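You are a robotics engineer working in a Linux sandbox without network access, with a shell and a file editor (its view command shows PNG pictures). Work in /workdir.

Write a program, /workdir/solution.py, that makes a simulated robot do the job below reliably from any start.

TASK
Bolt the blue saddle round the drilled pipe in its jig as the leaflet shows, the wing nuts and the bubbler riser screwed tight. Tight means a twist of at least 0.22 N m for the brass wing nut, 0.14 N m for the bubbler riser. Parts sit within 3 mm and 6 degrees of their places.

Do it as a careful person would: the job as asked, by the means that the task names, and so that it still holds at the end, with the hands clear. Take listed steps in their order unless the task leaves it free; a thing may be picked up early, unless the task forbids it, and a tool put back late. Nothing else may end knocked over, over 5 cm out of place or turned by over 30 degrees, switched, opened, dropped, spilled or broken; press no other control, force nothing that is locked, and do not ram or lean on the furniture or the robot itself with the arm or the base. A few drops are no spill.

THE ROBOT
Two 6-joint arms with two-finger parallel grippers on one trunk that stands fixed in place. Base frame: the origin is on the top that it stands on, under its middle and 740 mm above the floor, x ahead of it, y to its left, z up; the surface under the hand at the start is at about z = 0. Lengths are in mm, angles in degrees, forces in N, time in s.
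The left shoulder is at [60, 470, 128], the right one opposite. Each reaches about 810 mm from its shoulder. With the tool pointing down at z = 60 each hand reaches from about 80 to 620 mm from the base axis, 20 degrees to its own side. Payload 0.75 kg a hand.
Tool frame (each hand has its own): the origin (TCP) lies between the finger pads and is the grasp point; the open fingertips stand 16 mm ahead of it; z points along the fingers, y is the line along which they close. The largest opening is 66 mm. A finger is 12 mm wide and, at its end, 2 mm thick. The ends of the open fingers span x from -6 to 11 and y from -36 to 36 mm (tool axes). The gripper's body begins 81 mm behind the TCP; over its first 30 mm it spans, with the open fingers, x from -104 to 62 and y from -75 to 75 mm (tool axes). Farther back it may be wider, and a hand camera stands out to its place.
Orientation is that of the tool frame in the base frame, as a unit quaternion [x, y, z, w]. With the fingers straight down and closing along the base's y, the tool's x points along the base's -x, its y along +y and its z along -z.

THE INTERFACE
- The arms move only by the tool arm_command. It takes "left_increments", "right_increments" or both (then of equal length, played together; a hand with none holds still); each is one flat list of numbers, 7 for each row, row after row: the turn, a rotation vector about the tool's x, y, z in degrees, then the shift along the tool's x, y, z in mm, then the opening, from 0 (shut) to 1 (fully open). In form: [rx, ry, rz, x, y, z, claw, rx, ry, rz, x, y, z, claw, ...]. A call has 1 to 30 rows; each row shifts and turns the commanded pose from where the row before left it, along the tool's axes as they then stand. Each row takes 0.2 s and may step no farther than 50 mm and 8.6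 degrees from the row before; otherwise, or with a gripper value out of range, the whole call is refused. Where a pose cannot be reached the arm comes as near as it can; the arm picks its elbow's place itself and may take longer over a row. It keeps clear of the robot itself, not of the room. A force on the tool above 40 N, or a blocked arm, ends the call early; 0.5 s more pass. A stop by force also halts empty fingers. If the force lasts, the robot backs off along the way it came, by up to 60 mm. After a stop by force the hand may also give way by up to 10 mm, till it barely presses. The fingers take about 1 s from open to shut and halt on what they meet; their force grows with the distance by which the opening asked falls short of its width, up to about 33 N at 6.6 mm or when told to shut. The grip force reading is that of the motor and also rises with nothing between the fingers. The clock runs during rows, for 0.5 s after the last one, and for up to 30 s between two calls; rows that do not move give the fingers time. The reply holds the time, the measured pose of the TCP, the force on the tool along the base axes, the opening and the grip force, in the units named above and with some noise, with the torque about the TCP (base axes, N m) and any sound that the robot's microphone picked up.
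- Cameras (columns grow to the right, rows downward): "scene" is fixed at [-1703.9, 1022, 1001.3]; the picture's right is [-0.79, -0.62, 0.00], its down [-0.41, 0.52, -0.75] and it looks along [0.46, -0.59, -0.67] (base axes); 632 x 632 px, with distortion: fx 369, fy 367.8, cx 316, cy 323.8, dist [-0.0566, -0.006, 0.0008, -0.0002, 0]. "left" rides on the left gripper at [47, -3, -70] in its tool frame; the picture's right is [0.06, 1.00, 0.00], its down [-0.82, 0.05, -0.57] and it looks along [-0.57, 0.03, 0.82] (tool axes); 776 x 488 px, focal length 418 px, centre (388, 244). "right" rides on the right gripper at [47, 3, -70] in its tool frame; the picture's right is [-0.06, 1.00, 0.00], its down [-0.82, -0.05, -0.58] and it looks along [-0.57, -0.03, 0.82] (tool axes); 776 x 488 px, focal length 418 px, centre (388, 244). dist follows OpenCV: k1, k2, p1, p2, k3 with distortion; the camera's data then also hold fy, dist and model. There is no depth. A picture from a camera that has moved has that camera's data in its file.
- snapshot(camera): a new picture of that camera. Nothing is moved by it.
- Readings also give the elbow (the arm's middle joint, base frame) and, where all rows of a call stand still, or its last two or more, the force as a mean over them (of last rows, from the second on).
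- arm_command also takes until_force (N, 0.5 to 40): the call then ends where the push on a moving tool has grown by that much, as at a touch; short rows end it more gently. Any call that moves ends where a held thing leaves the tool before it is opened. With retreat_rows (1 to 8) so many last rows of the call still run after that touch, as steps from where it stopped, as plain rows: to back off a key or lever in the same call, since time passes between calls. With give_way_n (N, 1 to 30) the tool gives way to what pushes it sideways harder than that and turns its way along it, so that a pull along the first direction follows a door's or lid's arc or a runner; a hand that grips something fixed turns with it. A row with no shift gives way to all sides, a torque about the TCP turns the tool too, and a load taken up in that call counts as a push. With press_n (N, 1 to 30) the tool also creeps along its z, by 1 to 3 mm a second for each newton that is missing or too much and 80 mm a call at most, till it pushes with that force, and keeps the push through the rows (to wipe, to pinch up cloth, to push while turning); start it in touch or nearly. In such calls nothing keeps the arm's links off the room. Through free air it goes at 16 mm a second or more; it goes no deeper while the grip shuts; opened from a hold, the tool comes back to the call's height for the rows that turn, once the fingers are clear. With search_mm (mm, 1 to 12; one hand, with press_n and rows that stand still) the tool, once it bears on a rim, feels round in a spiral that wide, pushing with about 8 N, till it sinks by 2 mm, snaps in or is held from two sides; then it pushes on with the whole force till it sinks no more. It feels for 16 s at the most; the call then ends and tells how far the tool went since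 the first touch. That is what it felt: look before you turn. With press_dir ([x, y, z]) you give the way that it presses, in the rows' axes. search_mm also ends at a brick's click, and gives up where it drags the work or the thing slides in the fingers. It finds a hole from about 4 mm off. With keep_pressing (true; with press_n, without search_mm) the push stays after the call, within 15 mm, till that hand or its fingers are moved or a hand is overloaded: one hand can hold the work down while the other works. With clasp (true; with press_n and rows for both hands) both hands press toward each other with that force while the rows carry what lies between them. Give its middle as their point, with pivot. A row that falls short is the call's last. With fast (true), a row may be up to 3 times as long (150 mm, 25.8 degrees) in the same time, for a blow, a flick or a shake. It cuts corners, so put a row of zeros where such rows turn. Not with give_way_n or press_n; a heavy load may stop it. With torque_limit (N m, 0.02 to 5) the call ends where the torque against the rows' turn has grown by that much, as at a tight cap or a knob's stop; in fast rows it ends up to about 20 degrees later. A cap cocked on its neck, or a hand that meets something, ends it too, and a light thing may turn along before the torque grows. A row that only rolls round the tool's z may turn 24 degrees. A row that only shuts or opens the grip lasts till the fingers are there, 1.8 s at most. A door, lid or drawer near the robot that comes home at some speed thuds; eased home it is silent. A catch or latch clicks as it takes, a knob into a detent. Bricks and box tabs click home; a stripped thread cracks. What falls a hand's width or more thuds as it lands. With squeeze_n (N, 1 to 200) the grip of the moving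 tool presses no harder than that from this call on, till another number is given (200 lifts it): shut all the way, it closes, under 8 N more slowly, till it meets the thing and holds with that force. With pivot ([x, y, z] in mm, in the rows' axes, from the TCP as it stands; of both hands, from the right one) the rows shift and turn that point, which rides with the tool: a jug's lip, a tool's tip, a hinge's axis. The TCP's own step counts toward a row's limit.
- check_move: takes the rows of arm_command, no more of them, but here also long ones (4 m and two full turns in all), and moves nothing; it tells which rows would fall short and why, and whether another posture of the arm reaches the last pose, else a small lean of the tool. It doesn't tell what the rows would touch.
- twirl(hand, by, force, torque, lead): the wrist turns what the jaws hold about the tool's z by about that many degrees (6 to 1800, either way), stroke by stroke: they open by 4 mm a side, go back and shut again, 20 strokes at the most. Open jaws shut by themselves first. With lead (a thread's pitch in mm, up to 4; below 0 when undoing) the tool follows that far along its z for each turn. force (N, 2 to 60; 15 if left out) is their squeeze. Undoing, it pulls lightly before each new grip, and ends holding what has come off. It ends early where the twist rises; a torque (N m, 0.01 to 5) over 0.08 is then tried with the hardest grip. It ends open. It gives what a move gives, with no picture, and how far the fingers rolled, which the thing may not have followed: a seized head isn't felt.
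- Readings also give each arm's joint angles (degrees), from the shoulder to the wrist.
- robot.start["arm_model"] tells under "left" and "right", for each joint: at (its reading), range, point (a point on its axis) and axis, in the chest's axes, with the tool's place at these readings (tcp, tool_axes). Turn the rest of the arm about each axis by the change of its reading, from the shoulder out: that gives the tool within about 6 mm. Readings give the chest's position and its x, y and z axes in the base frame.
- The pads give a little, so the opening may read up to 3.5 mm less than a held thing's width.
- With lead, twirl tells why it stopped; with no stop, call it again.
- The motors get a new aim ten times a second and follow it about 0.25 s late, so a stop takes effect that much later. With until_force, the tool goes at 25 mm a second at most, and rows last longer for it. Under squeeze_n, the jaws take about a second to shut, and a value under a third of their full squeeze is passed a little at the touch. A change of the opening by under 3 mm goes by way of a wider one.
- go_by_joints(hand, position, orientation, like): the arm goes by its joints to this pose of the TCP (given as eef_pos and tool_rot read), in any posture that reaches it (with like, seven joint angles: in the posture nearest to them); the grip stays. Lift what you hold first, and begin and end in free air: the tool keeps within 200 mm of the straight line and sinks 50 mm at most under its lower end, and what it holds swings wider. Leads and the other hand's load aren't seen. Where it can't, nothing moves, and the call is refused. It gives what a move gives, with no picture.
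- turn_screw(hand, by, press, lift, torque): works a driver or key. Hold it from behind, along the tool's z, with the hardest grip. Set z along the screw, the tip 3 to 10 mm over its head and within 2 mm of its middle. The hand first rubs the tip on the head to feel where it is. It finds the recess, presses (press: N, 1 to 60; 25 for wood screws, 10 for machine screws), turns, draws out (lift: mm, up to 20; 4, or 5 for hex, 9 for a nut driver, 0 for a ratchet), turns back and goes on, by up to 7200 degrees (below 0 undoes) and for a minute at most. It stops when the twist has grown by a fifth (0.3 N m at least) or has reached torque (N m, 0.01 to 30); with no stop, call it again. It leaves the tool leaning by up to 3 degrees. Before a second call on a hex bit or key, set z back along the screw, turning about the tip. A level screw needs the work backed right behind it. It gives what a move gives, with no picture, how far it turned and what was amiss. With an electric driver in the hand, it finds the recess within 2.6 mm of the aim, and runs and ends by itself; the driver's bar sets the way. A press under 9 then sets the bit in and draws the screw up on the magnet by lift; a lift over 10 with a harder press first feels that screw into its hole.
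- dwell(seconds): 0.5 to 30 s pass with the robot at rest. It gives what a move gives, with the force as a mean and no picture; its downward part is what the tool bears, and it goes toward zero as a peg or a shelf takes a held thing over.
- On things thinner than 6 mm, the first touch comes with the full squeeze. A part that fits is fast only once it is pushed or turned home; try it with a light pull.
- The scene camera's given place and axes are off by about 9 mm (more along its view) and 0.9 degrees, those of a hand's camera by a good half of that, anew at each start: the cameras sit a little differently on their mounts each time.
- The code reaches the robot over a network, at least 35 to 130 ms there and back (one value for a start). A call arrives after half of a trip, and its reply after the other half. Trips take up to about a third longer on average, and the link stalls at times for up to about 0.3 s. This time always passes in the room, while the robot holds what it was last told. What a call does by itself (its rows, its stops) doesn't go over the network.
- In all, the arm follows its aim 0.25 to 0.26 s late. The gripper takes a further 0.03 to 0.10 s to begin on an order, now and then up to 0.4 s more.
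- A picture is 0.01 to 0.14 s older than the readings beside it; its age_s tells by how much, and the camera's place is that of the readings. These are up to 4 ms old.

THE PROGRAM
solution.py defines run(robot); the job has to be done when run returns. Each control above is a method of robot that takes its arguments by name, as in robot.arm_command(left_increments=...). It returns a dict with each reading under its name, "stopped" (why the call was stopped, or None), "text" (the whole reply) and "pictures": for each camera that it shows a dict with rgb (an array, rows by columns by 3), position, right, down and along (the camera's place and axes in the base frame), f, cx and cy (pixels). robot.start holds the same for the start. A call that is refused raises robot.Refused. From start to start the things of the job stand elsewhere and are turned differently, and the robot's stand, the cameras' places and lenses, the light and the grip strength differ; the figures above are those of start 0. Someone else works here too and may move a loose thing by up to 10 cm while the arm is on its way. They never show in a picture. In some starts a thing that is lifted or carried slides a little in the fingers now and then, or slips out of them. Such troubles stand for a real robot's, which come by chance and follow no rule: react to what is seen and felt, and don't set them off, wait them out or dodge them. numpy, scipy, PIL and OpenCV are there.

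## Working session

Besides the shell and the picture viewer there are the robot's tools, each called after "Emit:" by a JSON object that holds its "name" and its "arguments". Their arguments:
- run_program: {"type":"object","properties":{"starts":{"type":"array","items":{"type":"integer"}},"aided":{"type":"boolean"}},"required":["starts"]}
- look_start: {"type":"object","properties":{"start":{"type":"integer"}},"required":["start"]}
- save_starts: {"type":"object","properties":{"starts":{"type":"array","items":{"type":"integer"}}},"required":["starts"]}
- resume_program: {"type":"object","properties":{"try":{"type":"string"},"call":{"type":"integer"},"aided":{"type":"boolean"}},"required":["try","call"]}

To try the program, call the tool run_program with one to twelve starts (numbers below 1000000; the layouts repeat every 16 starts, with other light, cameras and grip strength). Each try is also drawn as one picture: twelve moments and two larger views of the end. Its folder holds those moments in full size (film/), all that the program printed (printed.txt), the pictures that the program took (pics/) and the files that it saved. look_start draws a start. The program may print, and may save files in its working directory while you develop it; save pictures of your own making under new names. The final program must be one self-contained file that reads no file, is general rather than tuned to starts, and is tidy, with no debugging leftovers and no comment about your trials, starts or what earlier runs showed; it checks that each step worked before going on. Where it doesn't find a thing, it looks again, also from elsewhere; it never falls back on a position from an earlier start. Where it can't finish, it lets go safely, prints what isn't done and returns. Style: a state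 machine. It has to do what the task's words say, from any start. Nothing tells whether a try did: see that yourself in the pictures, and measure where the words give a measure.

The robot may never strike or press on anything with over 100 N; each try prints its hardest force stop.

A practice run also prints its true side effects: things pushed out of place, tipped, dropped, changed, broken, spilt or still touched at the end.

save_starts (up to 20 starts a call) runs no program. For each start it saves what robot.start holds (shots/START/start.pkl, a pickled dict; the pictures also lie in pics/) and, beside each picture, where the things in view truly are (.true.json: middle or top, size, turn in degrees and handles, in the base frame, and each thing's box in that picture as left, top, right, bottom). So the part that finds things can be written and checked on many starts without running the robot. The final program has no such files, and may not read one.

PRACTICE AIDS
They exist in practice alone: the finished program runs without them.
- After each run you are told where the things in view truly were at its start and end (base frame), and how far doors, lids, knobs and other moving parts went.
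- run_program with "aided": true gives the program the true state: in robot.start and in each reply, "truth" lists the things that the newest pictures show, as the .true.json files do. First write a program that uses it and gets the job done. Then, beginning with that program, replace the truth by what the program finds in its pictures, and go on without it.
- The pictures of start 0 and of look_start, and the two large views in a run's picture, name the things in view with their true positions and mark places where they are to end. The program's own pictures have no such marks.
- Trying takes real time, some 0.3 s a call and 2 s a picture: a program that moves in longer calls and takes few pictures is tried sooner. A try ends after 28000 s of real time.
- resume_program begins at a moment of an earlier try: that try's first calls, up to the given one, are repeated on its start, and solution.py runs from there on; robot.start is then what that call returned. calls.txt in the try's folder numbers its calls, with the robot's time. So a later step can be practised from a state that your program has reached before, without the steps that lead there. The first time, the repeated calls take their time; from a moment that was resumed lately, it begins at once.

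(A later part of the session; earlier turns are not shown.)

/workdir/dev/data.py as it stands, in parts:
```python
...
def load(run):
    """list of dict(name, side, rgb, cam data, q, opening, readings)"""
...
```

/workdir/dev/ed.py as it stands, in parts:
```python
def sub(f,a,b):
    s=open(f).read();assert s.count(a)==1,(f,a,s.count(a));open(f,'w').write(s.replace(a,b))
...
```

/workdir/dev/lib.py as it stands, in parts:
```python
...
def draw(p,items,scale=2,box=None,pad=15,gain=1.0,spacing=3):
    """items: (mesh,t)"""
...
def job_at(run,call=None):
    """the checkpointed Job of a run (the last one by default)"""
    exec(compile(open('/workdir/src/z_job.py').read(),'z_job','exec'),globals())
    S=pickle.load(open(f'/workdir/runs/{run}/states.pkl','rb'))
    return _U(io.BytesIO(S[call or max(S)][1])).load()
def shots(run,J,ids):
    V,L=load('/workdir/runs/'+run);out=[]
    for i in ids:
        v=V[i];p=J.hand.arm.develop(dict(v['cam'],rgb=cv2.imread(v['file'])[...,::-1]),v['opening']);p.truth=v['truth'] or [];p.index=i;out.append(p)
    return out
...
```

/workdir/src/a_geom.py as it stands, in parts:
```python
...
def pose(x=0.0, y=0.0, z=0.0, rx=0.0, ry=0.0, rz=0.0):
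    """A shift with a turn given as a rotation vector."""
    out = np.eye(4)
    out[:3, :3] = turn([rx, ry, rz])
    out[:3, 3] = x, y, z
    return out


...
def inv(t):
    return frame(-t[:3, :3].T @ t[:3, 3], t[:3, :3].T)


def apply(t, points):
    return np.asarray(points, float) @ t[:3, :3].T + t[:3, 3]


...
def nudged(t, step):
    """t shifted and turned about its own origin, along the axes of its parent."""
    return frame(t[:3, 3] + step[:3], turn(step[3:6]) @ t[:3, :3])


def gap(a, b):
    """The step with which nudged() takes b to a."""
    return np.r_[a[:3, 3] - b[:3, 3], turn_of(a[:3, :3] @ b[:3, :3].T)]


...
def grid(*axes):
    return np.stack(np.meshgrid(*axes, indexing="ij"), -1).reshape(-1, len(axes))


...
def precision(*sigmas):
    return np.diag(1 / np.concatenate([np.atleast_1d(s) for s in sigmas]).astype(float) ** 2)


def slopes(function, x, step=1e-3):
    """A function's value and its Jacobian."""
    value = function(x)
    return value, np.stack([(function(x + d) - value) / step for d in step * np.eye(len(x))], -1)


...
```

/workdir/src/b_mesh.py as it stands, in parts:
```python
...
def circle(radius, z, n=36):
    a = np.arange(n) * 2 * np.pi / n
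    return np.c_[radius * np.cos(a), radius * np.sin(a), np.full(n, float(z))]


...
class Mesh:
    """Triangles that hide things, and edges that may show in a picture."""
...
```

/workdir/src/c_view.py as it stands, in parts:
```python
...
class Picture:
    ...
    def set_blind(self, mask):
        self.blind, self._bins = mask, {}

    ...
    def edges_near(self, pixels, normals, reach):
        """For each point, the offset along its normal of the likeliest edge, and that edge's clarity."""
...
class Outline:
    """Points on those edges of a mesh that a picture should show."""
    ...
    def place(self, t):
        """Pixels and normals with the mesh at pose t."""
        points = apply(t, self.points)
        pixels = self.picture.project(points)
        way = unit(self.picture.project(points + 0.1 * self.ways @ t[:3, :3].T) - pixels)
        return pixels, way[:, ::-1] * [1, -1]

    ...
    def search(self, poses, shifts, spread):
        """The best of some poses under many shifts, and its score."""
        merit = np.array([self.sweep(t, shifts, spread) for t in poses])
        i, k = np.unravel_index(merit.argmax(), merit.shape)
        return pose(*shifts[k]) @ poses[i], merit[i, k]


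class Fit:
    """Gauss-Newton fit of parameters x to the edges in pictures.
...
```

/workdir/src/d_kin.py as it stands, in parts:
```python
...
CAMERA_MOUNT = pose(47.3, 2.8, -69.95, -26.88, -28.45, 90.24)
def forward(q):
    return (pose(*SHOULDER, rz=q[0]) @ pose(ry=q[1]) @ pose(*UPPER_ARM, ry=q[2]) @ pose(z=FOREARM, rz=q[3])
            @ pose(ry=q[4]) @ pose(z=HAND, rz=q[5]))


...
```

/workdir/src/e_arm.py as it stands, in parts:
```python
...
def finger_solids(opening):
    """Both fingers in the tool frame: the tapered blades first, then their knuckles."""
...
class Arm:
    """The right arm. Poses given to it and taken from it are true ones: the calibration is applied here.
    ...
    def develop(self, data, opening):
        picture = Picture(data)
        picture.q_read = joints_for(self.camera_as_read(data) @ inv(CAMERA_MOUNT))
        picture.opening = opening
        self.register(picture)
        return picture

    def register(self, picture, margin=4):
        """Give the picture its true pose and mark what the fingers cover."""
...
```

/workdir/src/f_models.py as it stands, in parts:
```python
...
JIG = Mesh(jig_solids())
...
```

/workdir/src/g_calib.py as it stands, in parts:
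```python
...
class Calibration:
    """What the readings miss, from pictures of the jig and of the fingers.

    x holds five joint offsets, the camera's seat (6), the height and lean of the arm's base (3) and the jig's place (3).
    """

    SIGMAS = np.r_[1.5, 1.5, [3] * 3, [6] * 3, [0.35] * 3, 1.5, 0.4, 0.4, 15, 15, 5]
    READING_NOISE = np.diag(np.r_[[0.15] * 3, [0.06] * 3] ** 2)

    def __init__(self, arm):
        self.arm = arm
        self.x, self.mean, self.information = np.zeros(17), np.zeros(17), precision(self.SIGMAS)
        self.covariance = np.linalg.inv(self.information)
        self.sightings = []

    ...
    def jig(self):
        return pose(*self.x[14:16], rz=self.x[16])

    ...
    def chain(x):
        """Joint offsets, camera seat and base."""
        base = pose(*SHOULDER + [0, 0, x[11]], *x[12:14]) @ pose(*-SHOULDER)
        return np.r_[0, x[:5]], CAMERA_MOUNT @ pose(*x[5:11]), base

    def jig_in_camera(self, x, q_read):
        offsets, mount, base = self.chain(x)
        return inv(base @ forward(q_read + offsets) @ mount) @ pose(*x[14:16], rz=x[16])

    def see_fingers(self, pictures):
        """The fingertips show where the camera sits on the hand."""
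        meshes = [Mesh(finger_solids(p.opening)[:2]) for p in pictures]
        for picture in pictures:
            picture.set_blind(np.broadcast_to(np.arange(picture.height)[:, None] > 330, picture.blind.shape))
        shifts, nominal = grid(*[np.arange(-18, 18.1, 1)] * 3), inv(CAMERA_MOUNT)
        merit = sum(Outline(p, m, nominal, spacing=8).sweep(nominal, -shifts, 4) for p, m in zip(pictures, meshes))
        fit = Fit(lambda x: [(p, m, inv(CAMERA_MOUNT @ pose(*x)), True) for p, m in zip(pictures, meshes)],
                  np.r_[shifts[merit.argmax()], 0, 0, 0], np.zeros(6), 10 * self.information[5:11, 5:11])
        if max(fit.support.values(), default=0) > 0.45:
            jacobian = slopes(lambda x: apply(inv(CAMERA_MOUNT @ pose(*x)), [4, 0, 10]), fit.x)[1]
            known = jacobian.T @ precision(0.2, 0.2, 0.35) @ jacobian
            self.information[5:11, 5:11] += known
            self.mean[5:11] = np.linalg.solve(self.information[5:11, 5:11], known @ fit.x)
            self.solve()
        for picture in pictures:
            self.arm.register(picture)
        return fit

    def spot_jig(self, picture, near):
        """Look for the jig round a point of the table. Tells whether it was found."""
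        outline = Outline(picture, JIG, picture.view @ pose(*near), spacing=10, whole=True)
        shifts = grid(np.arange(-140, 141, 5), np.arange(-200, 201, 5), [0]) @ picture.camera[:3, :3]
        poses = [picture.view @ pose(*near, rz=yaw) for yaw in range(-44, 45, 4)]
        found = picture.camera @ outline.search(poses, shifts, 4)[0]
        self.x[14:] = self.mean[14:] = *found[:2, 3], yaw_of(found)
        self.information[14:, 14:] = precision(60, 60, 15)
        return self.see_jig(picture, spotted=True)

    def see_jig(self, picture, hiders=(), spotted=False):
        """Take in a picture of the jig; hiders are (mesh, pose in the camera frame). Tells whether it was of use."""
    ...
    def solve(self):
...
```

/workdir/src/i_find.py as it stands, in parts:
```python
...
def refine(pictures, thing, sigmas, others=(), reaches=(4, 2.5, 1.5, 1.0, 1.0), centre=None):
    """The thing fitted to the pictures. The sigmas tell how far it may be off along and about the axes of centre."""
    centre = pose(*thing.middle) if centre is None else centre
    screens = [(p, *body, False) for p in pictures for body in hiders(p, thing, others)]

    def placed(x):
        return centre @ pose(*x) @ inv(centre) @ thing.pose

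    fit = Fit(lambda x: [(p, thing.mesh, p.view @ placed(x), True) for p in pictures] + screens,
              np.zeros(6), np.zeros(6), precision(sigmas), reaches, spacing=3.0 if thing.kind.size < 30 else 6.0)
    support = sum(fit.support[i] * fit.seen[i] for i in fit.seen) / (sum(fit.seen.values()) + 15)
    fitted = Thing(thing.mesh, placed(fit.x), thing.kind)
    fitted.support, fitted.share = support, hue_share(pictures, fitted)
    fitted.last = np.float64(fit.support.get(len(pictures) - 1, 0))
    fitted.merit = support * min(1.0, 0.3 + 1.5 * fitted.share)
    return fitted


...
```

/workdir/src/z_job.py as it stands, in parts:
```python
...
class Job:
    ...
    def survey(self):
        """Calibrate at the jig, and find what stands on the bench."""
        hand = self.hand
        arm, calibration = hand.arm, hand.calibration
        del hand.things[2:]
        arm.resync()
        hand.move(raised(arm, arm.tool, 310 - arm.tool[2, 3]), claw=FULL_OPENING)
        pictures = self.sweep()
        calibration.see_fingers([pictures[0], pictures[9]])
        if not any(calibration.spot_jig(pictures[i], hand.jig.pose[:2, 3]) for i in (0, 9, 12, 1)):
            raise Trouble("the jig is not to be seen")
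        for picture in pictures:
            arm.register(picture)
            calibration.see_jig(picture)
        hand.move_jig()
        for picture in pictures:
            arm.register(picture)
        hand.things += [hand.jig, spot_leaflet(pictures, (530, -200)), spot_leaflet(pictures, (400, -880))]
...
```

```bash
cd /workdir/dev; cat > t80.py <<'EOF'
from lib import *
import lib,sys
"""edge correspondences from free jig fits"""
for run in sys.argv[2:]:
    n=int(sys.argv[1])
    S=pickle.load(open(f'/workdir/runs/{run}/states.pkl','rb'));J=job_at(run,min(S));C=J.hand.calibration
    out=[]
    for p in shots(run,J,range(n)):
        e=p.view@C.jig;o=Outline(p,JIG,e,spacing=8)
        if len(o.points)<100: continue
        poses=[nudged(e,[0,0,dz,0,0,a]) for a in np.linspace(-3,3,5) for dz in (-8,-4,0,4,8)]
        s=gap(o.search(poses,grid(*[np.linspace(-14,14,29)]*2,[0]),4)[0],e)
        f=Fit(lambda x:[(p,JIG,nudged(e,x),True)],s,s,precision(20,20,20,5,5,5),(6,5,4,3,2,1.5,1,1,1))
        if f.support.get(0,0)<.6: continue
        t=nudged(e,f.x);o=Outline(p,JIG,t,spacing=5);px,nr=o.place(t);off,cl=p.edges_near(px,nr,1.5)
        w=o.weights*cl/(1+(off/.8)**2)
        out.append(dict(i=p.index,q=p.q_read,t=t,pts=o.points,nr=nr,aim=(px*nr).sum(1)+off,w=w,f=p.f,c=p.centre,rms=np.sqrt((w*off**2).sum()/w.sum())))
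    print(run,[(d['i'],round(d['rms'],2)) for d in out])
    pickle.dump((out,C.x,C.mean,C.information),open(f'/workdir/v/corr_{run}.pkl','wb'))
EOF
python3 t80.py 20 026_start41 026_start53 026_start42 024_start25 026_start16 026_start18 026_start20 025_start26 025_start28 025_start30 025_start31 2>&1 | sed 's/np.float64//g' | cut -c1-250
python3 - <<'EOF'
import pickle
for r in ['026_start41','026_start53','026_start42','024_start25','026_start16']:
    L=pickle.load(open(f'/workdir/runs/{r}/log.pkl','rb'))
    s=L[0][2]
    print(r,{k:v for k,v in s.items() if 'chest' in k}, [k for k in s][:0])
print(s.keys())
EOF
```

```text
026_start41 [(0, (0.38)), (1, (0.36)), (2, (0.31)), (4, (0.3)), (5, (0.36)), (6, (0.37)), (7, (0.35)), (8, (0.45)), (9, (0.38)), (12, (0.26)), (13, (0.41)), (14, (0.3)), (15, (0.47)), (16, (0.39)), (17, (0.46)), (18, (0.33)), (19, (0.51))]
026_start53 [(0, (0.38)), (1, (0.36)), (2, (0.28)), (4, (0.31)), (5, (0.33)), (6, (0.34)), (7, (0.39)), (8, (0.43)), (9, (0.4)), (12, (0.23)), (13, (0.38)), (14, (0.29)), (15, (0.42)), (16, (0.32)), (17, (0.42)), (18, (0.33)), (19, (0.46))]
026_start42 [(0, (0.35)), (1, (0.33)), (2, (0.31)), (5, (0.35)), (6, (0.36)), (7, (0.34)), (8, (0.37)), (9, (0.35)), (12, (0.36)), (13, (0.4)), (14, (0.33)), (15, (0.41)), (16, (0.42)), (17, (0.41)), (18, (0.35)), (19, (0.54))]
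024_start25 [(0, (0.38)), (1, (0.39)), (2, (0.31)), (4, (0.27)), (5, (0.32)), (6, (0.33)), (7, (0.39)), (8, (0.47)), (9, (0.38)), (12, (0.24)), (13, (0.37)), (14, (0.28)), (15, (0.45)), (16, (0.33)), (17, (0.42)), (18, (0.31)), (19, (0.53))]
026_start16 [(0, (0.37)), (1, (0.41)), (2, (0.33)), (4, (0.27)), (5, (0.31)), (6, (0.33)), (8, (0.37)), (9, (0.34)), (12, (0.3)), (13, (0.34)), (14, (0.3)), (15, (0.44)), (16, (0.4)), (17, (0.43)), (18, (0.33)), (19, (0.48))]
026_start18 [(0, (0.36)), (1, (0.38)), (2, (0.34)), (4, (0.27)), (5, (0.3)), (6, (0.32)), (7, (0.35)), (8, (0.38)), (9, (0.36)), (12, (0.25)), (13, (0.4)), (14, (0.31)), (15, (0.44)), (16, (0.4)), (17, (0.4)), (18, (0.33)), (19, (0.5))]
026_start20 [(0, (0.32)), (1, (0.34)), (2, (0.32)), (4, (0.28)), (5, (0.33)), (6, (0.32)), (7, (0.33)), (8, (0.35)), (9, (0.33)), (12, (0.27)), (13, (0.39)), (14, (0.3)), (15, (0.43)), (16, (0.36)), (17, (0.43)), (18, (0.31)), (19, (0.47))]
025_start26 [(0, (0.3)), (1, (0.28)), (5, (0.29)), (6, (0.35)), (7, (0.34)), (8, (0.39)), (9, (0.34)), (11, (0.43)), (12, (0.33)), (13, (0.35)), (14, (0.29)), (15, (0.41)), (16, (0.37)), (17, (0.45)), (18, (0.32)), (19, (0.47))]
025_start28 [(0, (0.35)), (1, (0.3)), (2, (0.31)), (5, (0.35)), (6, (0.36)), (7, (0.38)), (8, (0.38)), (9, (0.34)), (12, (0.36)), (13, (0.4)), (14, (0.3)), (15, (0.41)), (16, (0.42)), (17, (0.39)), (18, (0.36)), (19, (0.5))]
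025_start30 [(0, (0.34)), (1, (0.36)), (2, (0.32)), (4, (0.23)), (5, (0.26)), (6, (0.34)), (7, (0.33)), (8, (0.41)), (9, (0.36)), (12, (0.23)), (13, (0.33)), (14, (0.29)), (15, (0.42)), (16, (0.29)), (17, (0.38)), (18, (0.26)), (19, (0.39))]
025_start31 [(0, (0.33)), (1, (0.34)), (2, (0.31)), (4, (0.26)), (5, (0.34)), (6, (0.38)), (8, (0.3)), (9, (0.33)), (12, (0.29)), (13, (0.42)), (14, (0.38)), (15, (0.43)), (16, (0.42)), (17, (0.48)), (18, (0.35)), (19, (0.5))]
026_start41 {'chest position': [0.1, 0.1, 128.1], 'chest axes': [[1.0, 0.0, 0.0], [0.0, 1.0, 0.0], [0.0, 0.0, 1.0]]} []
026_start53 {'chest position': [0.0, 0.1, 127.9], 'chest axes': [[1.0, 0.0004, 0.0], [-0.0004, 1.0, 0.0], [0.0, 0.0, 1.0]]} []
026_start42 {'chest position': [-0.1, -0.1, 128.1], 'chest axes': [[1.0, 0.0, 0.0], [0.0, 1.0, 0.0], [0.0, 0.0, 1.0]]} []
024_start25 {'chest position': [0.1, -0.0, 128.0], 'chest axes': [[1.0, 0.0, 0.0], [0.0, 1.0, 0.0], [0.0, 0.0, 1.0]]} []
026_start16 {'chest position': [-0.0, -0.0, 128.0], 'chest axes': [[1.0, 0.0004, 0.0], [-0.0004, 1.0, 0.0], [0.0, 0.0, 1.0]]} []
dict_keys(['stopped', 'text', 'time_s', 'left_eef_pos', 'left_tool_rot', 'left_wrist_force', 'left_wrist_torque', 'left_opening', 'left_finger_force', 'left_joint angles', 'left_elbow', 'right_eef_pos', 'right_tool_rot', 'right_wrist_force', 'right_wrist_torque', 'right_opening', 'right_finger_force', 'right_joint angles', 'right_elbow', 'chest position', 'chest axes', 'pictures', 'arm_model'])
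```

```bash
cd /workdir/dev; cat > t81.py <<'EOF'
from lib import *
import lib,sys
from scipy.optimize import least_squares
C=Calibration.__new__(Calibration)
def sight(d):
    f=lambda x:((lambda P:P[:,:2]/P[:,2:]*d['f']+d['c'])(apply(nudged(d['t'],x),d['pts']))*d['nr']).sum(1)-d['aim']
    m,J=slopes(f,np.zeros(6));H=J.T@(J*d['w'][:,None])
    # lens columns: f scale %, cx, cy, k1*100
    P=apply(d['t'],d['pts']);u=P[:,:2]/P[:,2:];r2=(u**2).sum(1)
    Ls=np.stack([(u*d['nr']).sum(1)*d['f']/100,d['nr'][:,0],d['nr'][:,1],(u*d['nr']).sum(1)*r2*d['f']/100],1)
    dx=-np.linalg.solve(H,J.T@(d['w']*m));dl=-np.linalg.solve(H,J.T@(Ls*d['w'][:,None]))
    known=np.linalg.inv(np.linalg.inv(0.15*H+1e-6*np.eye(6))+C.READING_NOISE)
    return d['q'],nudged(d['t'],dx),np.linalg.cholesky(known).T,dl
def model(x,q,mode):
    off,mount,base=C.chain(x);e=x[21:];qq=q+off
    return inv(base@forward(qq)@mount)@pose(*x[14:16],rz=x[16])
if __name__=='__main__':
  for run in sys.argv[1:]:
    D,x0,mean,info=pickle.load(open(f'/workdir/v/corr_{run}.pkl','rb'));S=[sight(d) for d in D]
    Li=np.linalg.cholesky(info).T
    for mode in ('','lens'):
        def res(x,split=False):
            r=[k@gap(model(x,q,mode),nudged(seen,dl@x[17:21]*('lens' in mode))) for q,seen,k,dl in S]
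            return r if split else np.concatenate(r+[Li@(x[:17]-mean),x[17:21]/[3,8,8,5]])
        f=least_squares(res,np.r_[x0,np.zeros(4)])
        print(run,mode.ljust(4),round(2*f.cost),[round(r@r) for r in res(f.x,True)],f.x[:14].round(1),f.x[17:].round(1))
EOF
python3 t81.py 026_start41 026_start53 026_start42 024_start25 026_start16 026_start18 026_start20 025_start26 025_start28 025_start30 025_start31 | cut -c1-250
```

```text
026_start41      845 [2, 5, 7, 3, 1, 2, 2, 4, 2, 7, 28, 42, 64, 35, 89, 16, 5] [-0.5  0.7 -0.6  0.7  2.9 -0.4 -0.1 -2.9  0.2  0.8 -0.4  3.6 -0.   0. ] [0. 0. 0. 0.]
026_start41 lens 488 [24, 15, 8, 13, 6, 7, 4, 10, 10, 24, 36, 27, 21, 16, 73, 5, 15] [-1.   0.7 -0.6  0.7  2.7 -0.1  0.1  0.4  0.6  0.1 -0.4  2.6 -0.5  0.4] [-2.  -4.4 -4.3  0.3]
026_start53      87 [13, 6, 2, 4, 5, 8, 5, 3, 11, 1, 5, 5, 3, 1, 6, 2, 4] [-0.1  0.3 -1.7 -0.2  0.7 -1.1  0.5 14.2 -0.1 -0.1 -0.   0.7 -0.   0.1] [0. 0. 0. 0.]
026_start53 lens 83 [10, 4, 1, 4, 5, 7, 5, 3, 12, 1, 4, 5, 3, 2, 7, 2, 4] [-0.2  0.3 -1.7 -0.2  0.7 -1.1  0.5 14.4 -0.1 -0.1 -0.   0.7 -0.1  0.2] [-0.1 -0.4 -0.  -0.2]
026_start42      41 [0, 2, 2, 2, 1, 3, 1, 2, 2, 2, 4, 5, 4, 2, 1, 5] [-0.2 -0.1  3.  -1.5  2.4 -1.3 -2.7  6.3  0.2  0.   0.1  0.6 -0.   0.2] [0. 0. 0. 0.]
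026_start42 lens 40 [0, 1, 1, 2, 1, 3, 1, 2, 1, 2, 4, 4, 3, 2, 1, 6] [-0.2 -0.1  3.  -1.5  2.4 -1.3 -2.7  6.3  0.2  0.1  0.1  0.5 -0.   0.2] [ 0.1  0.3 -0.5 -0.2]
024_start25      200 [48, 7, 7, 13, 19, 19, 11, 3, 19, 7, 3, 7, 9, 2, 10, 8, 5] [-0.6  0.6 -0.7  0.9  1.1  0.9  1.8 -0.5  0.1  0.   0.1  0.3  0.   0.3] [0. 0. 0. 0.]
024_start25 lens 187 [44, 3, 4, 11, 19, 17, 8, 3, 20, 7, 3, 7, 8, 4, 10, 9, 4] [-0.7  0.6 -0.7  0.9  1.1  0.9  1.6  0.  -0.1 -0.1  0.   0.4 -0.1  0.4] [-0.2 -0.9  0.9 -0.4]
026_start16      94 [3, 1, 2, 3, 3, 1, 1, 1, 3, 2, 5, 7, 2, 3, 2, 3] [ -0.3   0.1   2.1   0.1   0.1   0.4   1.2 -15.   -0.2  -0.6  -0.4   1.1   0.1   0.2] [0. 0. 0. 0.]
026_start16 lens 56 [2, 1, 1, 5, 2, 0, 2, 2, 3, 4, 5, 2, 1, 5, 4, 3] [ -0.6   0.1   2.1   0.1   0.    0.4   1.1 -13.7  -0.3  -0.6  -0.4   0.7  -0.2   0.3] [-0.6  0.4  0.3 -0.6]
026_start18      52 [2, 1, 3, 6, 1, 1, 1, 1, 2, 1, 2, 3, 3, 4, 4, 1, 7] [-0.5  0.4  3.  -0.8 -1.4 -1.6 -1.5 -6.8 -0.7  0.1  0.   1.4  0.   0.3] [0. 0. 0. 0.]
026_start18 lens 45 [1, 0, 1, 6, 1, 1, 1, 1, 2, 1, 3, 3, 3, 4, 4, 1, 6] [-0.5  0.4  3.  -0.8 -1.4 -1.7 -1.4 -6.6 -0.5  0.   0.   1.2  0.   0.3] [-0.  -0.2 -1.3 -0.2]
026_start20      35 [1, 2, 2, 2, 1, 1, 2, 1, 2, 1, 3, 2, 3, 1, 5, 2, 2] [-0.1 -0.2 -2.1  1.1  1.3 -5.1  2.2 -4.9  0.3 -0.   0.   0.3 -0.3  0.2] [0. 0. 0. 0.]
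026_start20 lens 35 [1, 1, 1, 2, 1, 1, 2, 1, 2, 0, 2, 2, 3, 2, 5, 2, 2] [-0.1 -0.2 -2.1  1.1  1.3 -5.1  2.2 -4.9  0.2 -0.   0.   0.3 -0.3  0.2] [ 0.1  0.1  0.2 -0.2]
025_start26      55 [1, 3, 1, 2, 1, 1, 1, 4, 5, 4, 3, 6, 2, 5, 2, 8] [-0.2 -0.1  2.9 -1.4  2.1  1.7  0.9  3.3 -0.4 -0.1 -0.   0.3  0.   0.2] [0. 0. 0. 0.]
025_start26 lens 49 [1, 2, 1, 3, 2, 1, 1, 2, 4, 4, 3, 5, 2, 5, 2, 9] [-0.2 -0.1  2.9 -1.4  2.   1.7  1.1  3.3 -0.2 -0.   0.   0.1  0.   0.2] [ 0.1  0.3 -1.7 -0.2]
025_start28      42 [0, 0, 1, 4, 1, 2, 1, 1, 2, 3, 2, 8, 5, 2, 1, 2] [-0.2 -0.6 -2.7 -1.2 -0.1 -3.9 -4.9  3.4 -0.3  0.   0.   0.3 -0.3  0.5] [0. 0. 0. 0.]
025_start28 lens 40 [0, 0, 1, 4, 1, 2, 1, 1, 2, 2, 2, 8, 5, 2, 1, 3] [-0.2 -0.6 -2.7 -1.2 -0.2 -3.9 -4.9  3.1 -0.3  0.1  0.1  0.2 -0.3  0.5] [ 0.2  0.4 -0.5 -0.1]
025_start30      45 [1, 6, 2, 3, 1, 1, 1, 1, 0, 3, 0, 2, 9, 2, 5, 1, 1] [-0.7  0.3  2.9 -2.7  3.1 -3.4  1.3 -4.5  0.3 -0.1  0.  -0.2 -0.2  0.4] [0. 0. 0. 0.]
025_start30 lens 38 [1, 4, 1, 3, 1, 1, 1, 1, 0, 3, 1, 2, 7, 1, 5, 1, 1] [-0.7  0.3  2.9 -2.8  3.  -3.5  1.3 -4.5  0.3  0.1  0.1 -0.4 -0.2  0.4] [ 0.2  1.1 -0.3 -0.6]
025_start31      36 [1, 1, 2, 1, 1, 2, 1, 4, 3, 3, 3, 3, 2, 2, 1, 3] [-0.1 -0.1  2.3  0.8  0.3  7.7 -6.9 -1.   0.2 -0.3 -0.2 -0.1  0.1  0. ] [0. 0. 0. 0.]
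025_start31 lens 34 [1, 1, 1, 0, 1, 2, 1, 4, 3, 3, 3, 2, 2, 1, 1, 4] [-0.1 -0.1  2.3  0.8  0.3  7.6 -6.9 -0.8  0.2 -0.3 -0.2 -0.2  0.1  0. ] [-0.   0.2 -0.5 -0.1]
```

```bash
cd /workdir/dev; cat > t82.py <<'EOF'
from t81 import *
for run in sys.argv[1:]:
    D,x0,mean,info=pickle.load(open(f'/workdir/v/corr_{run}.pkl','rb'));S=[sight(d) for d in D];n=len(S)
    Li=np.linalg.cholesky(info).T
    V,L=load('/workdir/runs/'+run)
    for js in ([0],[1],[2],[3],[4],[5],[0,1,2,3,4,5]):
        def res(x,split=False):
            e=np.zeros((n,6));e[:,js]=x[17:].reshape(n,-1)
            r=[k@gap(model(x,q+d,''),seen) for (q,seen,k,dl),d in zip(S,e)]
            return r if split else np.concatenate(r+[Li@(x[:17]-mean),x[17:]/.7])
        f=least_squares(res,np.r_[x0,np.zeros(n*len(js))])
        print(run,js,round(2*f.cost),f.x[:14].round(1))
        if len(js)==1 and 2*f.cost<150: print('    ',f.x[17:].round(1))
    for d,e in zip(D,f.x[17:].reshape(n,-1)): print(d['i'],d['q'].round(),e.round(2),V[d['i']]['cam']['age_s'])
EOF
python3 t82.py 026_start41 024_start25| cut -c1-250
```

```text
026_start41 [0] 683 [-0.8  0.9 -0.5  0.7  2.4 -1.  -0.7 -2.1  0.2  0.7 -0.2  3.8 -0.1 -0.1]
026_start41 [1] 702 [ 0.3  0.  -0.7  0.9  2.8 -0.5 -0.4 -1.8  0.3  0.8 -0.3  4.2  0.3 -0.2]
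026_start41 [2] 568 [ 0.6  0.2 -0.8  0.6  2.6 -0.6 -0.9 -0.9  0.3  0.7 -0.2  7.6  0.4 -0.1]
026_start41 [3] 654 [-0.4  0.8 -0.6  0.8  2.6 -1.  -0.6 -1.7  0.3  0.7 -0.1  3.8  0.2 -0.3]
026_start41 [4] 541 [-0.2  1.4 -0.7 -0.2  2.6 -0.7 -1.  -0.7  0.3  0.7 -0.2 11.9 -0.  -0. ]
026_start41 [5] 829 [-0.5  0.8 -0.6  0.7  2.8 -0.4 -0.1 -2.8  0.2  0.7 -0.4  3.8 -0.  -0. ]
026_start41 [0, 1, 2, 3, 4, 5] 35 [-0.3 -1.3 -0.5  2.5  1.6 -1.5 -1.2  3.5  0.1  0.   0.   2.1 -0.1  0.2]
0 [ 50. -23.  93.  -0. 118.  -0.] [-0.07  0.45 -0.07  0.22 -0.29  0.09] 0.033
1 [ 80. -26. 100.   0. 106.   0.] [-0.02 -0.02  0.04  0.19  0.19  0.12] 0.017
2 [ 78.  -1.  76.  -0. 106.  -1.] [ 0.02 -0.18  0.01  0.29  0.27  0.09] 0.013
4 [ 38.   7.  65.  -0. 108.   0.] [ 0.2   0.07 -0.09  0.27 -0.06  0.31] 0.033
5 [ 40.   6.  66.   0. 108. -90.] [-0.17  0.03 -0.12 -0.38  0.05 -0.15] 0.023
6 [ 10.   7.  65.  -0. 108. -91.] [-0.11  0.03 -0.22 -0.24  0.06  0.03] 0.017
7 [-20.  -6.  81.   0. 105. -91.] [-0.15 -0.13 -0.11 -0.17  0.09  0.03] 0.017
8 [-30. -28. 101.   0. 107. -91.] [-0.03  0.1  -0.13 -0.17  0.06  0.1 ] 0.018
9 [ 25. -28. 101.   0. 107. -41.] [ 0.02  0.17 -0.05 -0.06  0.09  0.03] 0.038
12 [ 50.   7.  66.   0. 108. 160.] [-0.21  0.28 -0.48 -0.25 -0.68 -0.23] 0.026
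13 [ 51.   6. 100.   1.  74. 159.] [-0.32  0.15 -0.24 -0.18 -0.37 -0.2 ] 0.031
14 [ 60.  22.  77.  -7.  96. 119.] [ 0.21  0.76 -1.05 -0.03 -0.36 -0.07] 0.033
15 [ 67. -39. 139. -13.  53.  57.] [ 0.7  -0.58  0.49  0.59  0.4   0.12] 0.028
16 [49. 15. 82.  1. 97.  2.] [ 0.24  0.08 -0.11  0.2   0.13  0.26] 0.014
17 [ 65.   3. 113. -22.  65.  -9.] [ 0.57 -0.76  1.01  0.55  0.27 -0.17] 0.037
18 [ 33.  -3. 110.  16.  70. -84.] [-0.59 -0.47  0.73 -0.44  0.31 -0.05] 0.013
19 [  52.   15.   88.   -4.   85. -120.] [-0.29 -0.05  0.11 -0.44 -0.02 -0.22] 0.026
024_start25 [0] 122 [-0.6  0.5 -0.6  0.9  1.   1.   2.  -0.4  0.1 -0.   0.   0.6 -0.1  0.4]
     [-0.3 -0.2 -0.1  0.  -0.1  0.3  0.3  0.   0.1 -0.1 -0.   0.   0.   0.  -0.   0.1 -0. ]
024_start25 [1] 107 [-0.5  0.5 -0.8  1.   1.   1.   2.  -0.4  0.2 -0.   0.   0.2  0.2  0.3]
     [-0.3  0.3  0.3 -0.3 -0.2 -0.2 -0.1 -0.7  0.1  0.1  0.1  0.2  0.2  0.1  0.2 -0.   0.1]
024_start25 [2] 76 [-0.5  0.4 -0.7  1.1  1.2  0.9  2.  -0.4  0.2  0.   0.  -0.3  0.1  0.3]
     [-0.2 -0.  -0.  -0.2 -0.2  0.1  0.2 -0.1  0.1  0.1  0.1  0.1  0.   0.   0.1 -0.1  0. ]
024_start25 [3] 155 [-0.5  0.5 -0.6  0.9  1.   1.   1.9 -0.4  0.1  0.   0.   0.3 -0.   0.2]
024_start25 [4] 69 [-0.4  0.5 -0.7  1.   1.3  1.   2.  -0.2  0.2  0.   0.   0.5  0.1  0.3]
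     [-0.3 -0.  -0.  -0.1 -0.1  0.2  0.2 -0.   0.1  0.1  0.   0.   0.   0.   0.  -0.1 -0. ]
024_start25 [5] 111 [-0.6  0.6 -0.6  0.9  1.1  1.   1.9 -0.4  0.1  0.   0.   0.5 -0.   0.3]
     [ 0.4  0.2  0.1  0.2  0.4 -0.3 -0.3 -0.  -0.3 -0.  -0.   0.1 -0.3 -0.1 -0.1 -0.   0.1]
024_start25 [0, 1, 2, 3, 4, 5] 8 [-0.5  0.3 -0.4  1.   0.8  1.1  2.2 -0.3  0.3 -0.  -0.   0.4 -0.2  0.2]
0 [ 50. -23.  94.  -0. 118.   0.] [-0.21  0.18 -0.09 -0.08 -0.25  0.23] 0.128
1 [ 80. -26.  99.   0. 107.  -0.] [-0.02 -0.06 -0.08 -0.11  0.11  0.1 ] 0.125
2 [ 78.  -1.  76.  -0. 106.  -0.] [ 0.01 -0.14 -0.08 -0.03  0.21 -0.11] 0.124
4 [ 38.   6.  66.  -0. 107.  -0.] [ 0.11  0.11 -0.06 -0.03 -0.21  0.08] 0.133
5 [ 40.   7.  65.  -0. 108. -90.] [-0.02  0.    0.03  0.08 -0.08  0.33] 0.136
6 [ 10.   7.  65.  -0. 108. -91.] [ 0.19 -0.07  0.01  0.03  0.1   0.14] 0.113
7 [-20.  -6.  81.  -0. 104. -90.] [ 0.09 -0.12 -0.03 -0.02  0.16  0.05] 0.116
8 [-30. -27. 100.   0. 107. -90.] [ 0.1   0.09 -0.07 -0.01 -0.03  0.09] 0.135
9 [ 25. -28. 101.  -0. 107. -41.] [-0.12 -0.13 -0.04 -0.05  0.22 -0.03] 0.136
12 [ 51.   6.  66.   0. 108. 160.] [-0.11  0.03  0.09 -0.08  0.11 -0.08] 0.107
13 [ 50.   5.  98.   1.  75. 159.] [-0.05 -0.03  0.15  0.07 -0.04 -0.1 ] 0.126
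14 [ 60.  22.  76.  -7.  98. 120.] [ 0.   -0.03  0.03 -0.02  0.   -0.07] 0.129
15 [ 67. -40. 136. -14.  57.  57.] [ 0.02  0.24 -0.18 -0.02  0.1  -0.11] 0.116
16 [48. 15. 81.  1. 98.  2.] [-0.01 -0.1   0.2  -0.01 -0.19 -0.14] 0.127
17 [ 66.   2. 111. -22.  67.  -7.] [-0.13  0.11 -0.18  0.2   0.06 -0.5 ] 0.126
18 [ 33.  -4. 109.  15.  71. -83.] [ 0.17 -0.05  0.1  -0.05 -0.04  0.09] 0.138
19 [  52.   14.   88.   -4.   86. -119.] [-0.02 -0.12  0.25  0.11 -0.19  0.06] 0.112
```

```bash
cd /workdir/dev; cat > t83.py <<'EOF'
from t81 import *
for run in sys.argv[1:]:
    D,x0,mean,info=pickle.load(open(f'/workdir/v/corr_{run}.pkl','rb'));S=[sight(d) for d in D];n=len(S)
    sig=np.r_[1.5, 1.5, [3] * 3, [12] * 3, [0.5] * 3, 3, 0.4, 0.4, 60, 60, 15]
    m=np.r_[np.zeros(14),mean[14:]]
    def res(x,split=False):
        r=[k@gap(model(x,q,''),seen) for (q,seen,k,dl) in S]
        return r if split else np.concatenate(r+[(x-m)/sig])
    f=least_squares(res,x0)
    cov=np.linalg.inv(f.jac.T@f.jac)
    print(run,round(2*f.cost),f.x[:14].round(1),'fingers',mean[5:11].round(1),'sd',np.sqrt(np.diag(cov))[5:8].round(1))
EOF
python3 t83.py 026_start41 026_start53 026_start42 024_start25 026_start16 026_start18 026_start20 025_start26 025_start28 025_start30 025_start31 | cut -c1-250
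```

```text
026_start41 26 [-0.3  0.5 -0.6  0.9  2.   1.5  2.5 -6.4  0.3  0.1  0.1  0.1 -0.   0.1] fingers [-1.5 -1.2  3.8  0.  -0.  -0. ] sd [0.5 0.3 0.2]
026_start53 86 [-0.1  0.3 -1.7 -0.2  0.7 -1.1  0.6 14.2 -0.1 -0.1 -0.   0.8  0.   0.1] fingers [-1.1  0.5 13.9 -0.  -0.  -0. ] sd [0.4 0.2 0.2]
026_start42 40 [-0.2 -0.1  3.  -1.5  2.3 -1.2 -2.6  6.2  0.2  0.   0.1  0.6 -0.   0.2] fingers [-1.3 -3.1  6.1  0.  -0.  -0. ] sd [0.4 0.3 0.2]
024_start25 199 [-0.6  0.6 -0.7  0.9  1.1  0.8  1.8 -0.5  0.1  0.   0.1  0.4  0.   0.3] fingers [ 1.   1.7 -0.5 -0.   0.   0. ] sd [0.4 0.3 0.2]
026_start16 33 [ -0.3   0.1   2.1   0.1   0.1   0.4   1.5 -15.9  -0.2  -0.6  -0.4   0.4  -0.    0.2] fingers [ -0.8   1.8 -12.6  -0.   -0.   -0. ] sd [0.5 0.3 0.2]
026_start18 47 [-0.4  0.4  3.  -0.8 -1.3 -1.6 -1.2 -7.  -0.7  0.1  0.   1.3  0.   0.3] fingers [-1.5 -0.5 -6.6  0.  -0.  -0. ] sd [0.5 0.3 0.2]
026_start20 35 [-0.1 -0.2 -2.1  1.1  1.3 -5.1  2.3 -4.9  0.3 -0.   0.   0.3 -0.3  0.2] fingers [-5.1  1.7 -5.  -0.  -0.  -0. ] sd [0.5 0.3 0.2]
025_start26 52 [-0.2 -0.1  3.  -1.4  2.   1.7  1.2  3.2 -0.4 -0.1  0.   0.2  0.   0.2] fingers [ 1.7  1.3  3.2 -0.   0.   0. ] sd [0.4 0.3 0.2]
025_start28 39 [-0.2 -0.6 -2.7 -1.2 -0.1 -3.8 -5.1  3.6 -0.3  0.   0.   0.5 -0.3  0.5] fingers [-3.8 -4.3  3.   0.  -0.  -0. ] sd [0.5 0.3 0.2]
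025_start30 41 [-0.7  0.3  2.9 -2.8  3.  -3.4  1.7 -4.8  0.4 -0.1  0.1 -0.5 -0.1  0.3] fingers [-3.4  0.5 -4.5 -0.  -0.  -0. ] sd [0.5 0.3 0.2]
025_start31 34 [-0.1 -0.1  2.3  0.8  0.3  7.8 -6.8 -1.1  0.2 -0.3 -0.2 -0.3  0.1  0. ] fingers [ 7.  -7.2 -0.8  0.   0.   0. ] sd [0.5 0.3 0.2]
```

```bash
cd /workdir/dev; cat > t84.py <<'EOF'
from lib import *
ims=[]
for run,m in (('026_start41',[1.5,2.5,-6.4,.3,.1,.1]),('026_start16',[.4,1.5,-15.9,-.2,-.6,-.4])):
    S=pickle.load(open(f'/workdir/runs/{run}/states.pkl','rb'));J=job_at(run,min(S));C=J.hand.calibration
    for p in shots(run,J,[0,9]):
        p.set_blind(np.zeros_like(p.blind));M=Mesh(finger_solids(p.opening)[:2])
        im=draw(p,[(M,inv(CAMERA_MOUNT@pose(*m)))],1,gain=2.0,spacing=8)
        o=Outline(p,M,inv(CAMERA_MOUNT@pose(*C.mean[5:11])),spacing=8)
        for u in o.place(inv(CAMERA_MOUNT@pose(*C.mean[5:11])))[0]: cv2.circle(im,(int(u[0]),int(u[1])),1,(0,255,255),-1)
        ims.append(im[120:])
cv2.imwrite('/workdir/v/a.png',np.vstack([np.hstack(ims[:2]),np.hstack(ims[2:])]))
EOF
python3 t84.py
```

```text
(no output)
```

View /workdir/v/a.png

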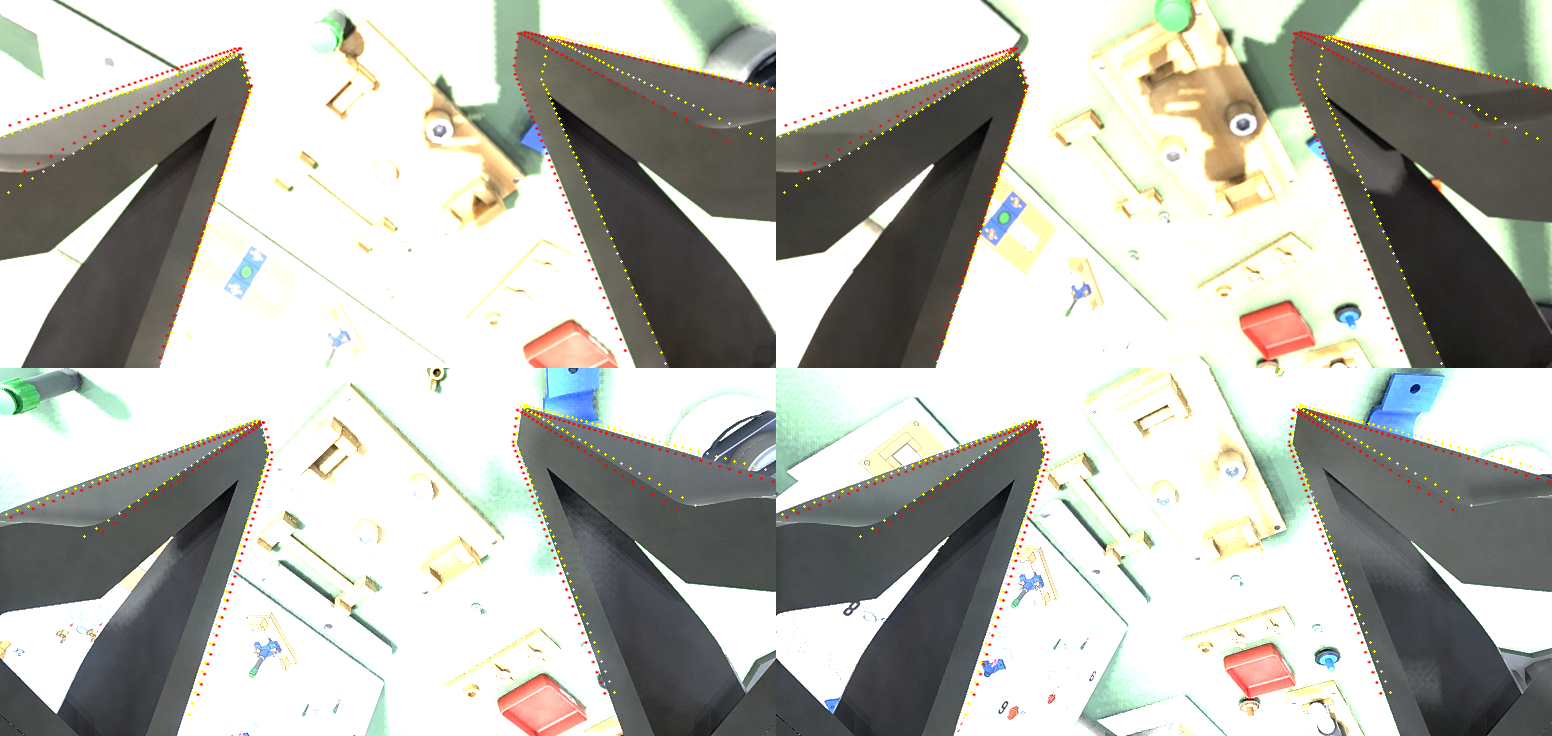

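```bash
cd /workdir/dev; cat > t85.py <<'EOF'
from t81 import *
for run in sys.argv[1:]:
    D,x0,mean,info=pickle.load(open(f'/workdir/v/corr_{run}.pkl','rb'));S=[sight(d) for d in D];n=len(S)
    sig=np.r_[1.5, 1.5, [3] * 3, 4,4,9, [0.35] * 3, 1.5, 0.4, 0.4, 60, 60, 15]
    m=np.r_[np.zeros(14),mean[14:]]
    def res(x,split=False):
        r=[k@gap(model(x,q,''),seen) for (q,seen,k,dl) in S]
        return r if split else np.concatenate(r+[(x-m)/sig])
    f=least_squares(res,x0)
    cov=np.linalg.inv(f.jac.T@f.jac)
    pt=lambda x:apply(CAMERA_MOUNT@pose(*f.x[5:11])@inv(CAMERA_MOUNT@pose(*x[5:11])),[4,0,10])
    a,Jc=slopes(pt,f.x)
    print(run,round(2*f.cost),'finger-jig (tool axes)',(pt(mean)-a).round(2),'run-jig',(pt(x0)-a).round(2),'sd',np.sqrt(np.diag(Jc@cov@Jc.T)).round(2),'q6',f.x[4].round(2),np.sqrt(cov[4,4]).round(2),x0[4].round(2))
EOF
python3 t85.py 026_start41 026_start53 026_start42 024_start25 026_start16 026_start18 026_start20 025_start26 025_start28 025_start30 025_start31 | cut -c1-250
```

```text
026_start41 27 finger-jig (tool axes) [  3.01   3.41 -10.34] run-jig [ 2.01  2.4  -9.61] sd [0.13 0.14 0.29] q6 2.02 0.35 2.11
026_start53 88 finger-jig (tool axes) [-0.34 -0.13  0.07] run-jig [-0.19 -0.03  0.09] sd [0.13 0.14 0.28] q6 0.75 0.35 0.72
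026_start42 41 finger-jig (tool axes) [-0.19  0.14 -0.05] run-jig [-0.08  0.03 -0.14] sd [0.13 0.15 0.28] q6 2.37 0.35 2.4
024_start25 200 finger-jig (tool axes) [ 0.09 -0.18 -0.05] run-jig [-0.05 -0.02 -0.01] sd [0.14 0.15 0.29] q6 1.14 0.35 1.15
026_start16 37 finger-jig (tool axes) [ 1.78  0.14 -2.65] run-jig [ 0.33 -0.02 -1.22] sd [0.14 0.15 0.29] q6 0.07 0.35 0.09
026_start18 49 finger-jig (tool axes) [-0.15 -0.01 -0.6 ] run-jig [-0.15 -0.01 -0.35] sd [0.14 0.15 0.28] q6 -1.37 0.35 -1.36
026_start20 37 finger-jig (tool axes) [-0.18  0.01 -0.02] run-jig [-0.07 -0.04 -0.17] sd [0.14 0.15 0.29] q6 1.26 0.35 1.3
025_start26 52 finger-jig (tool axes) [-0.4  -0.08 -0.2 ] run-jig [-0.14 -0.05 -0.29] sd [0.14 0.15 0.29] q6 2.07 0.35 2.07
025_start28 42 finger-jig (tool axes) [-0.21  0.03  0.68] run-jig [-0.03  0.03  0.49] sd [0.13 0.15 0.29] q6 -0.16 0.35 -0.17
025_start30 42 finger-jig (tool axes) [-0.24 -0.12 -0.58] run-jig [-0.05 -0.09 -0.46] sd [0.14 0.14 0.28] q6 3.05 0.35 3.05
025_start31 41 finger-jig (tool axes) [-0.01  0.18 -0.36] run-jig [-0.04  0.05 -0.25] sd [0.14 0.15 0.28] q6 0.35 0.35 0.35
```

```bash
cd /workdir/dev; cat ed.py; cat > e1.py <<'EOF'
from ed import *
s=open(G).read()
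i=s.index('    def see_fingers');j=s.index('    def spot_jig')
open(G,'w').write(s[:i]+s[j:])
sub(G,'from pictures of the jig and of the fingers.','from pictures of the jig.')
sub(G,'[6] * 3, [0.35] * 3','4, 4, 9, [0.35] * 3')
sub(Z,'        calibration.see_fingers([pictures[0], pictures[9]])\n','')
EOF
python3 e1.py
cat > t86.py <<'EOF'
from lib import *
import lib,sys,types
"""replay the calibration of the survey"""
for run in sys.argv[1:]:
    V,L=load('/workdir/runs/'+run)
    S=pickle.load(open(f'/workdir/runs/{run}/states.pkl','rb'));old=job_at(run,min(S)).hand.calibration
    A=Arm.__new__(Arm);A.offsets,A.mount,A.base=Calibration.chain(np.zeros(17));C=Calibration(A)
    dev=lambda v:A.develop(dict(v['cam'],rgb=cv2.imread(v['file'])[...,::-1]),v['opening'])
    P=[dev(v) for v in V[:13]]
    first=next((i for i in (0,9,12,1) if C.spot_jig(P[i],np.array([300,-200.]))),None)
    out=[]
    for p in P:
        A.register(p);ok=C.see_jig(p);out.append(int(C.support*100)*(1 if ok else -1))
    for v in V[13:20]:
        ok=C.see_jig(dev(v));out.append(int(C.support*100)*(1 if ok else -1))
    chi=[round(float(m@k@m)) for q,seen,k in C.sightings for m in [gap(C.jig_in_camera(C.x,q),seen)]]
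    print(run,first,out,sum(chi),max(chi),(C.x-old.x)[[5,6,7,11]].round(1))
EOF
ls -d ../runs/*/pics | wc -l; ls ../runs/*/states.pkl; python3 t86.py $(cd ../runs; for r in 02[2-6]*; do [ -f $r/states.pkl -a -d $r/pics ] && echo $r; done)
```

```text
def sub(f,a,b):
    s=open(f).read();assert s.count(a)==1,(f,a,s.count(a));open(f,'w').write(s.replace(a,b))
def between(f,a,b,new):
    s=open(f).read();i=s.index(a);k=s.index(b,i) if b else len(s);open(f,'w').write(s[:i]+new+s[k:])
A,B,C,E,F,G,H,I,J,K,Z=['/workdir/src/'+n+'.py' for n in 'a_geom b_mesh c_view e_arm f_models g_calib h_kinds i_find j_room k_hand z_job'.split()]
34
../runs/011_start13/states.pkl
../runs/011_start9/states.pkl
../runs/012_start13/states.pkl
../runs/013_start13/states.pkl
../runs/014_start9/states.pkl
../runs/015_start9/states.pkl
../runs/016_start3/states.pkl
../runs/016_start4/states.pkl
../runs/016_start6/states.pkl
../runs/016_start7/states.pkl
../runs/017_start3/states.pkl
../runs/018_start3/states.pkl
../runs/019_start3/states.pkl
../runs/020_start1/states.pkl
../runs/020_start3/states.pkl
../runs/021_start3/states.pkl
../runs/022_start8/states.pkl
../runs/023_start21/states.pkl
../runs/024_start25/states.pkl
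../runs/024_start37/states.pkl
../runs/025_start26/states.pkl
../runs/025_start28/states.pkl
../runs/025_start30/states.pkl
../runs/025_start31/states.pkl
../runs/026_start16/states.pkl
../runs/026_start18/states.pkl
../runs/026_start20/states.pkl
../runs/026_start41/states.pkl
../runs/026_start42/states.pkl
../runs/026_start53/states.pkl
022_start8 0 [84, 81, 82, 0, 88, 91, 82, 82, 81, 84, 0, 0, 94, 90, 91, 74, 90, 80, 89, 80] 49 9 [-0.   0.   0.   0.1]
023_start21 0 [88, 70, 79, 0, 90, 91, 87, 83, 84, 86, 0, 0, 91, 85, 86, 82, 85, 78, 87, 72] 27 4 [-0.   0.1 -0.1  0. ]
024_start25 0 [81, 77, 88, 0, 91, 88, 83, 78, 74, 75, 0, 0, 89, -17, 85, -9, 88, -17, -48, 72] 154 31 [-0.4  1.9 -4.1 -2.1]
024_start37 0 [82, 83, 90, 0, 92, 87, 86, 82, 76, 83, 0, 0, 89, 81, 86, 79, 90, 80, 91, 78] 25 4 [ 0.   0.2 -0.2 -0.2]
025_start26 0 [83, 80, 91, 0, 92, 89, 79, 82, 77, 86, 0, 75, 81, 88, 88, 75, 88, 76, 86, 76] 50 6 [-0.   0.3 -0.2 -0.2]
025_start28 0 [85, 92, 88, 0, 0, 90, 84, 81, 78, 85, 0, 0, 86, 86, 90, 83, 85, 79, 86, 79] 29 6 [ 0.  -0.2  0.4  0.6]
025_start30 0 [79, 79, 85, 0, 89, 91, 79, 79, 75, 83, 0, 0, 93, 90, 92, 73, 90, 81, 91, 81] 36 8 [-0.1  0.4 -0.3 -0.1]
025_start31 0 [87, 86, 90, 0, 89, 90, 80, 88, 83, 84, 0, 0, 93, 82, 86, 83, 86, 77, 88, 73] 32 4 [ 0.   0.2 -0.3 -0.2]
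026_start16 0 [86, 83, 89, 0, 93, 93, 87, 88, 84, 87, 0, 0, 92, 83, 87, 85, 89, 82, 89, 80] 29 3 [-0.   0.3 -1.3 -1. ]
026_start18 0 [83, 84, 92, 0, 91, 88, 85, 79, 80, 85, 0, 0, 91, 81, 88, 85, 88, 79, 90, 76] 32 6 [-0.   0.3 -0.4 -0.3]
026_start20 0 [89, 80, 92, 0, 92, 89, 88, 86, 85, 89, 0, 0, 92, 83, 88, 86, 92, 78, 93, 82] 24 3 [ 0.1  0.1 -0.1 -0.1]
026_start41 0 [81, 80, 89, 0, 85, 86, 80, 74, 69, 78, 0, 0, 89, 80, 85, 75, 85, 73, 89, 72] 22 3 [ 3.   3.2 -9.2 -6. ]
026_start42 0 [89, 90, 91, 0, 93, 89, 83, 85, 84, 89, 0, 82, 85, 85, 90, 80, 84, 79, 88, 72] 30 4 [ 0.2  0.  -0.   0.1]
026_start53 0 [85, 78, 88, 0, 88, 89, 85, 80, 78, 81, 0, 0, 89, 77, 87, 78, 90, 79, 88, 78] 85 9 [-0.1  0.1  0.   0.3]
```

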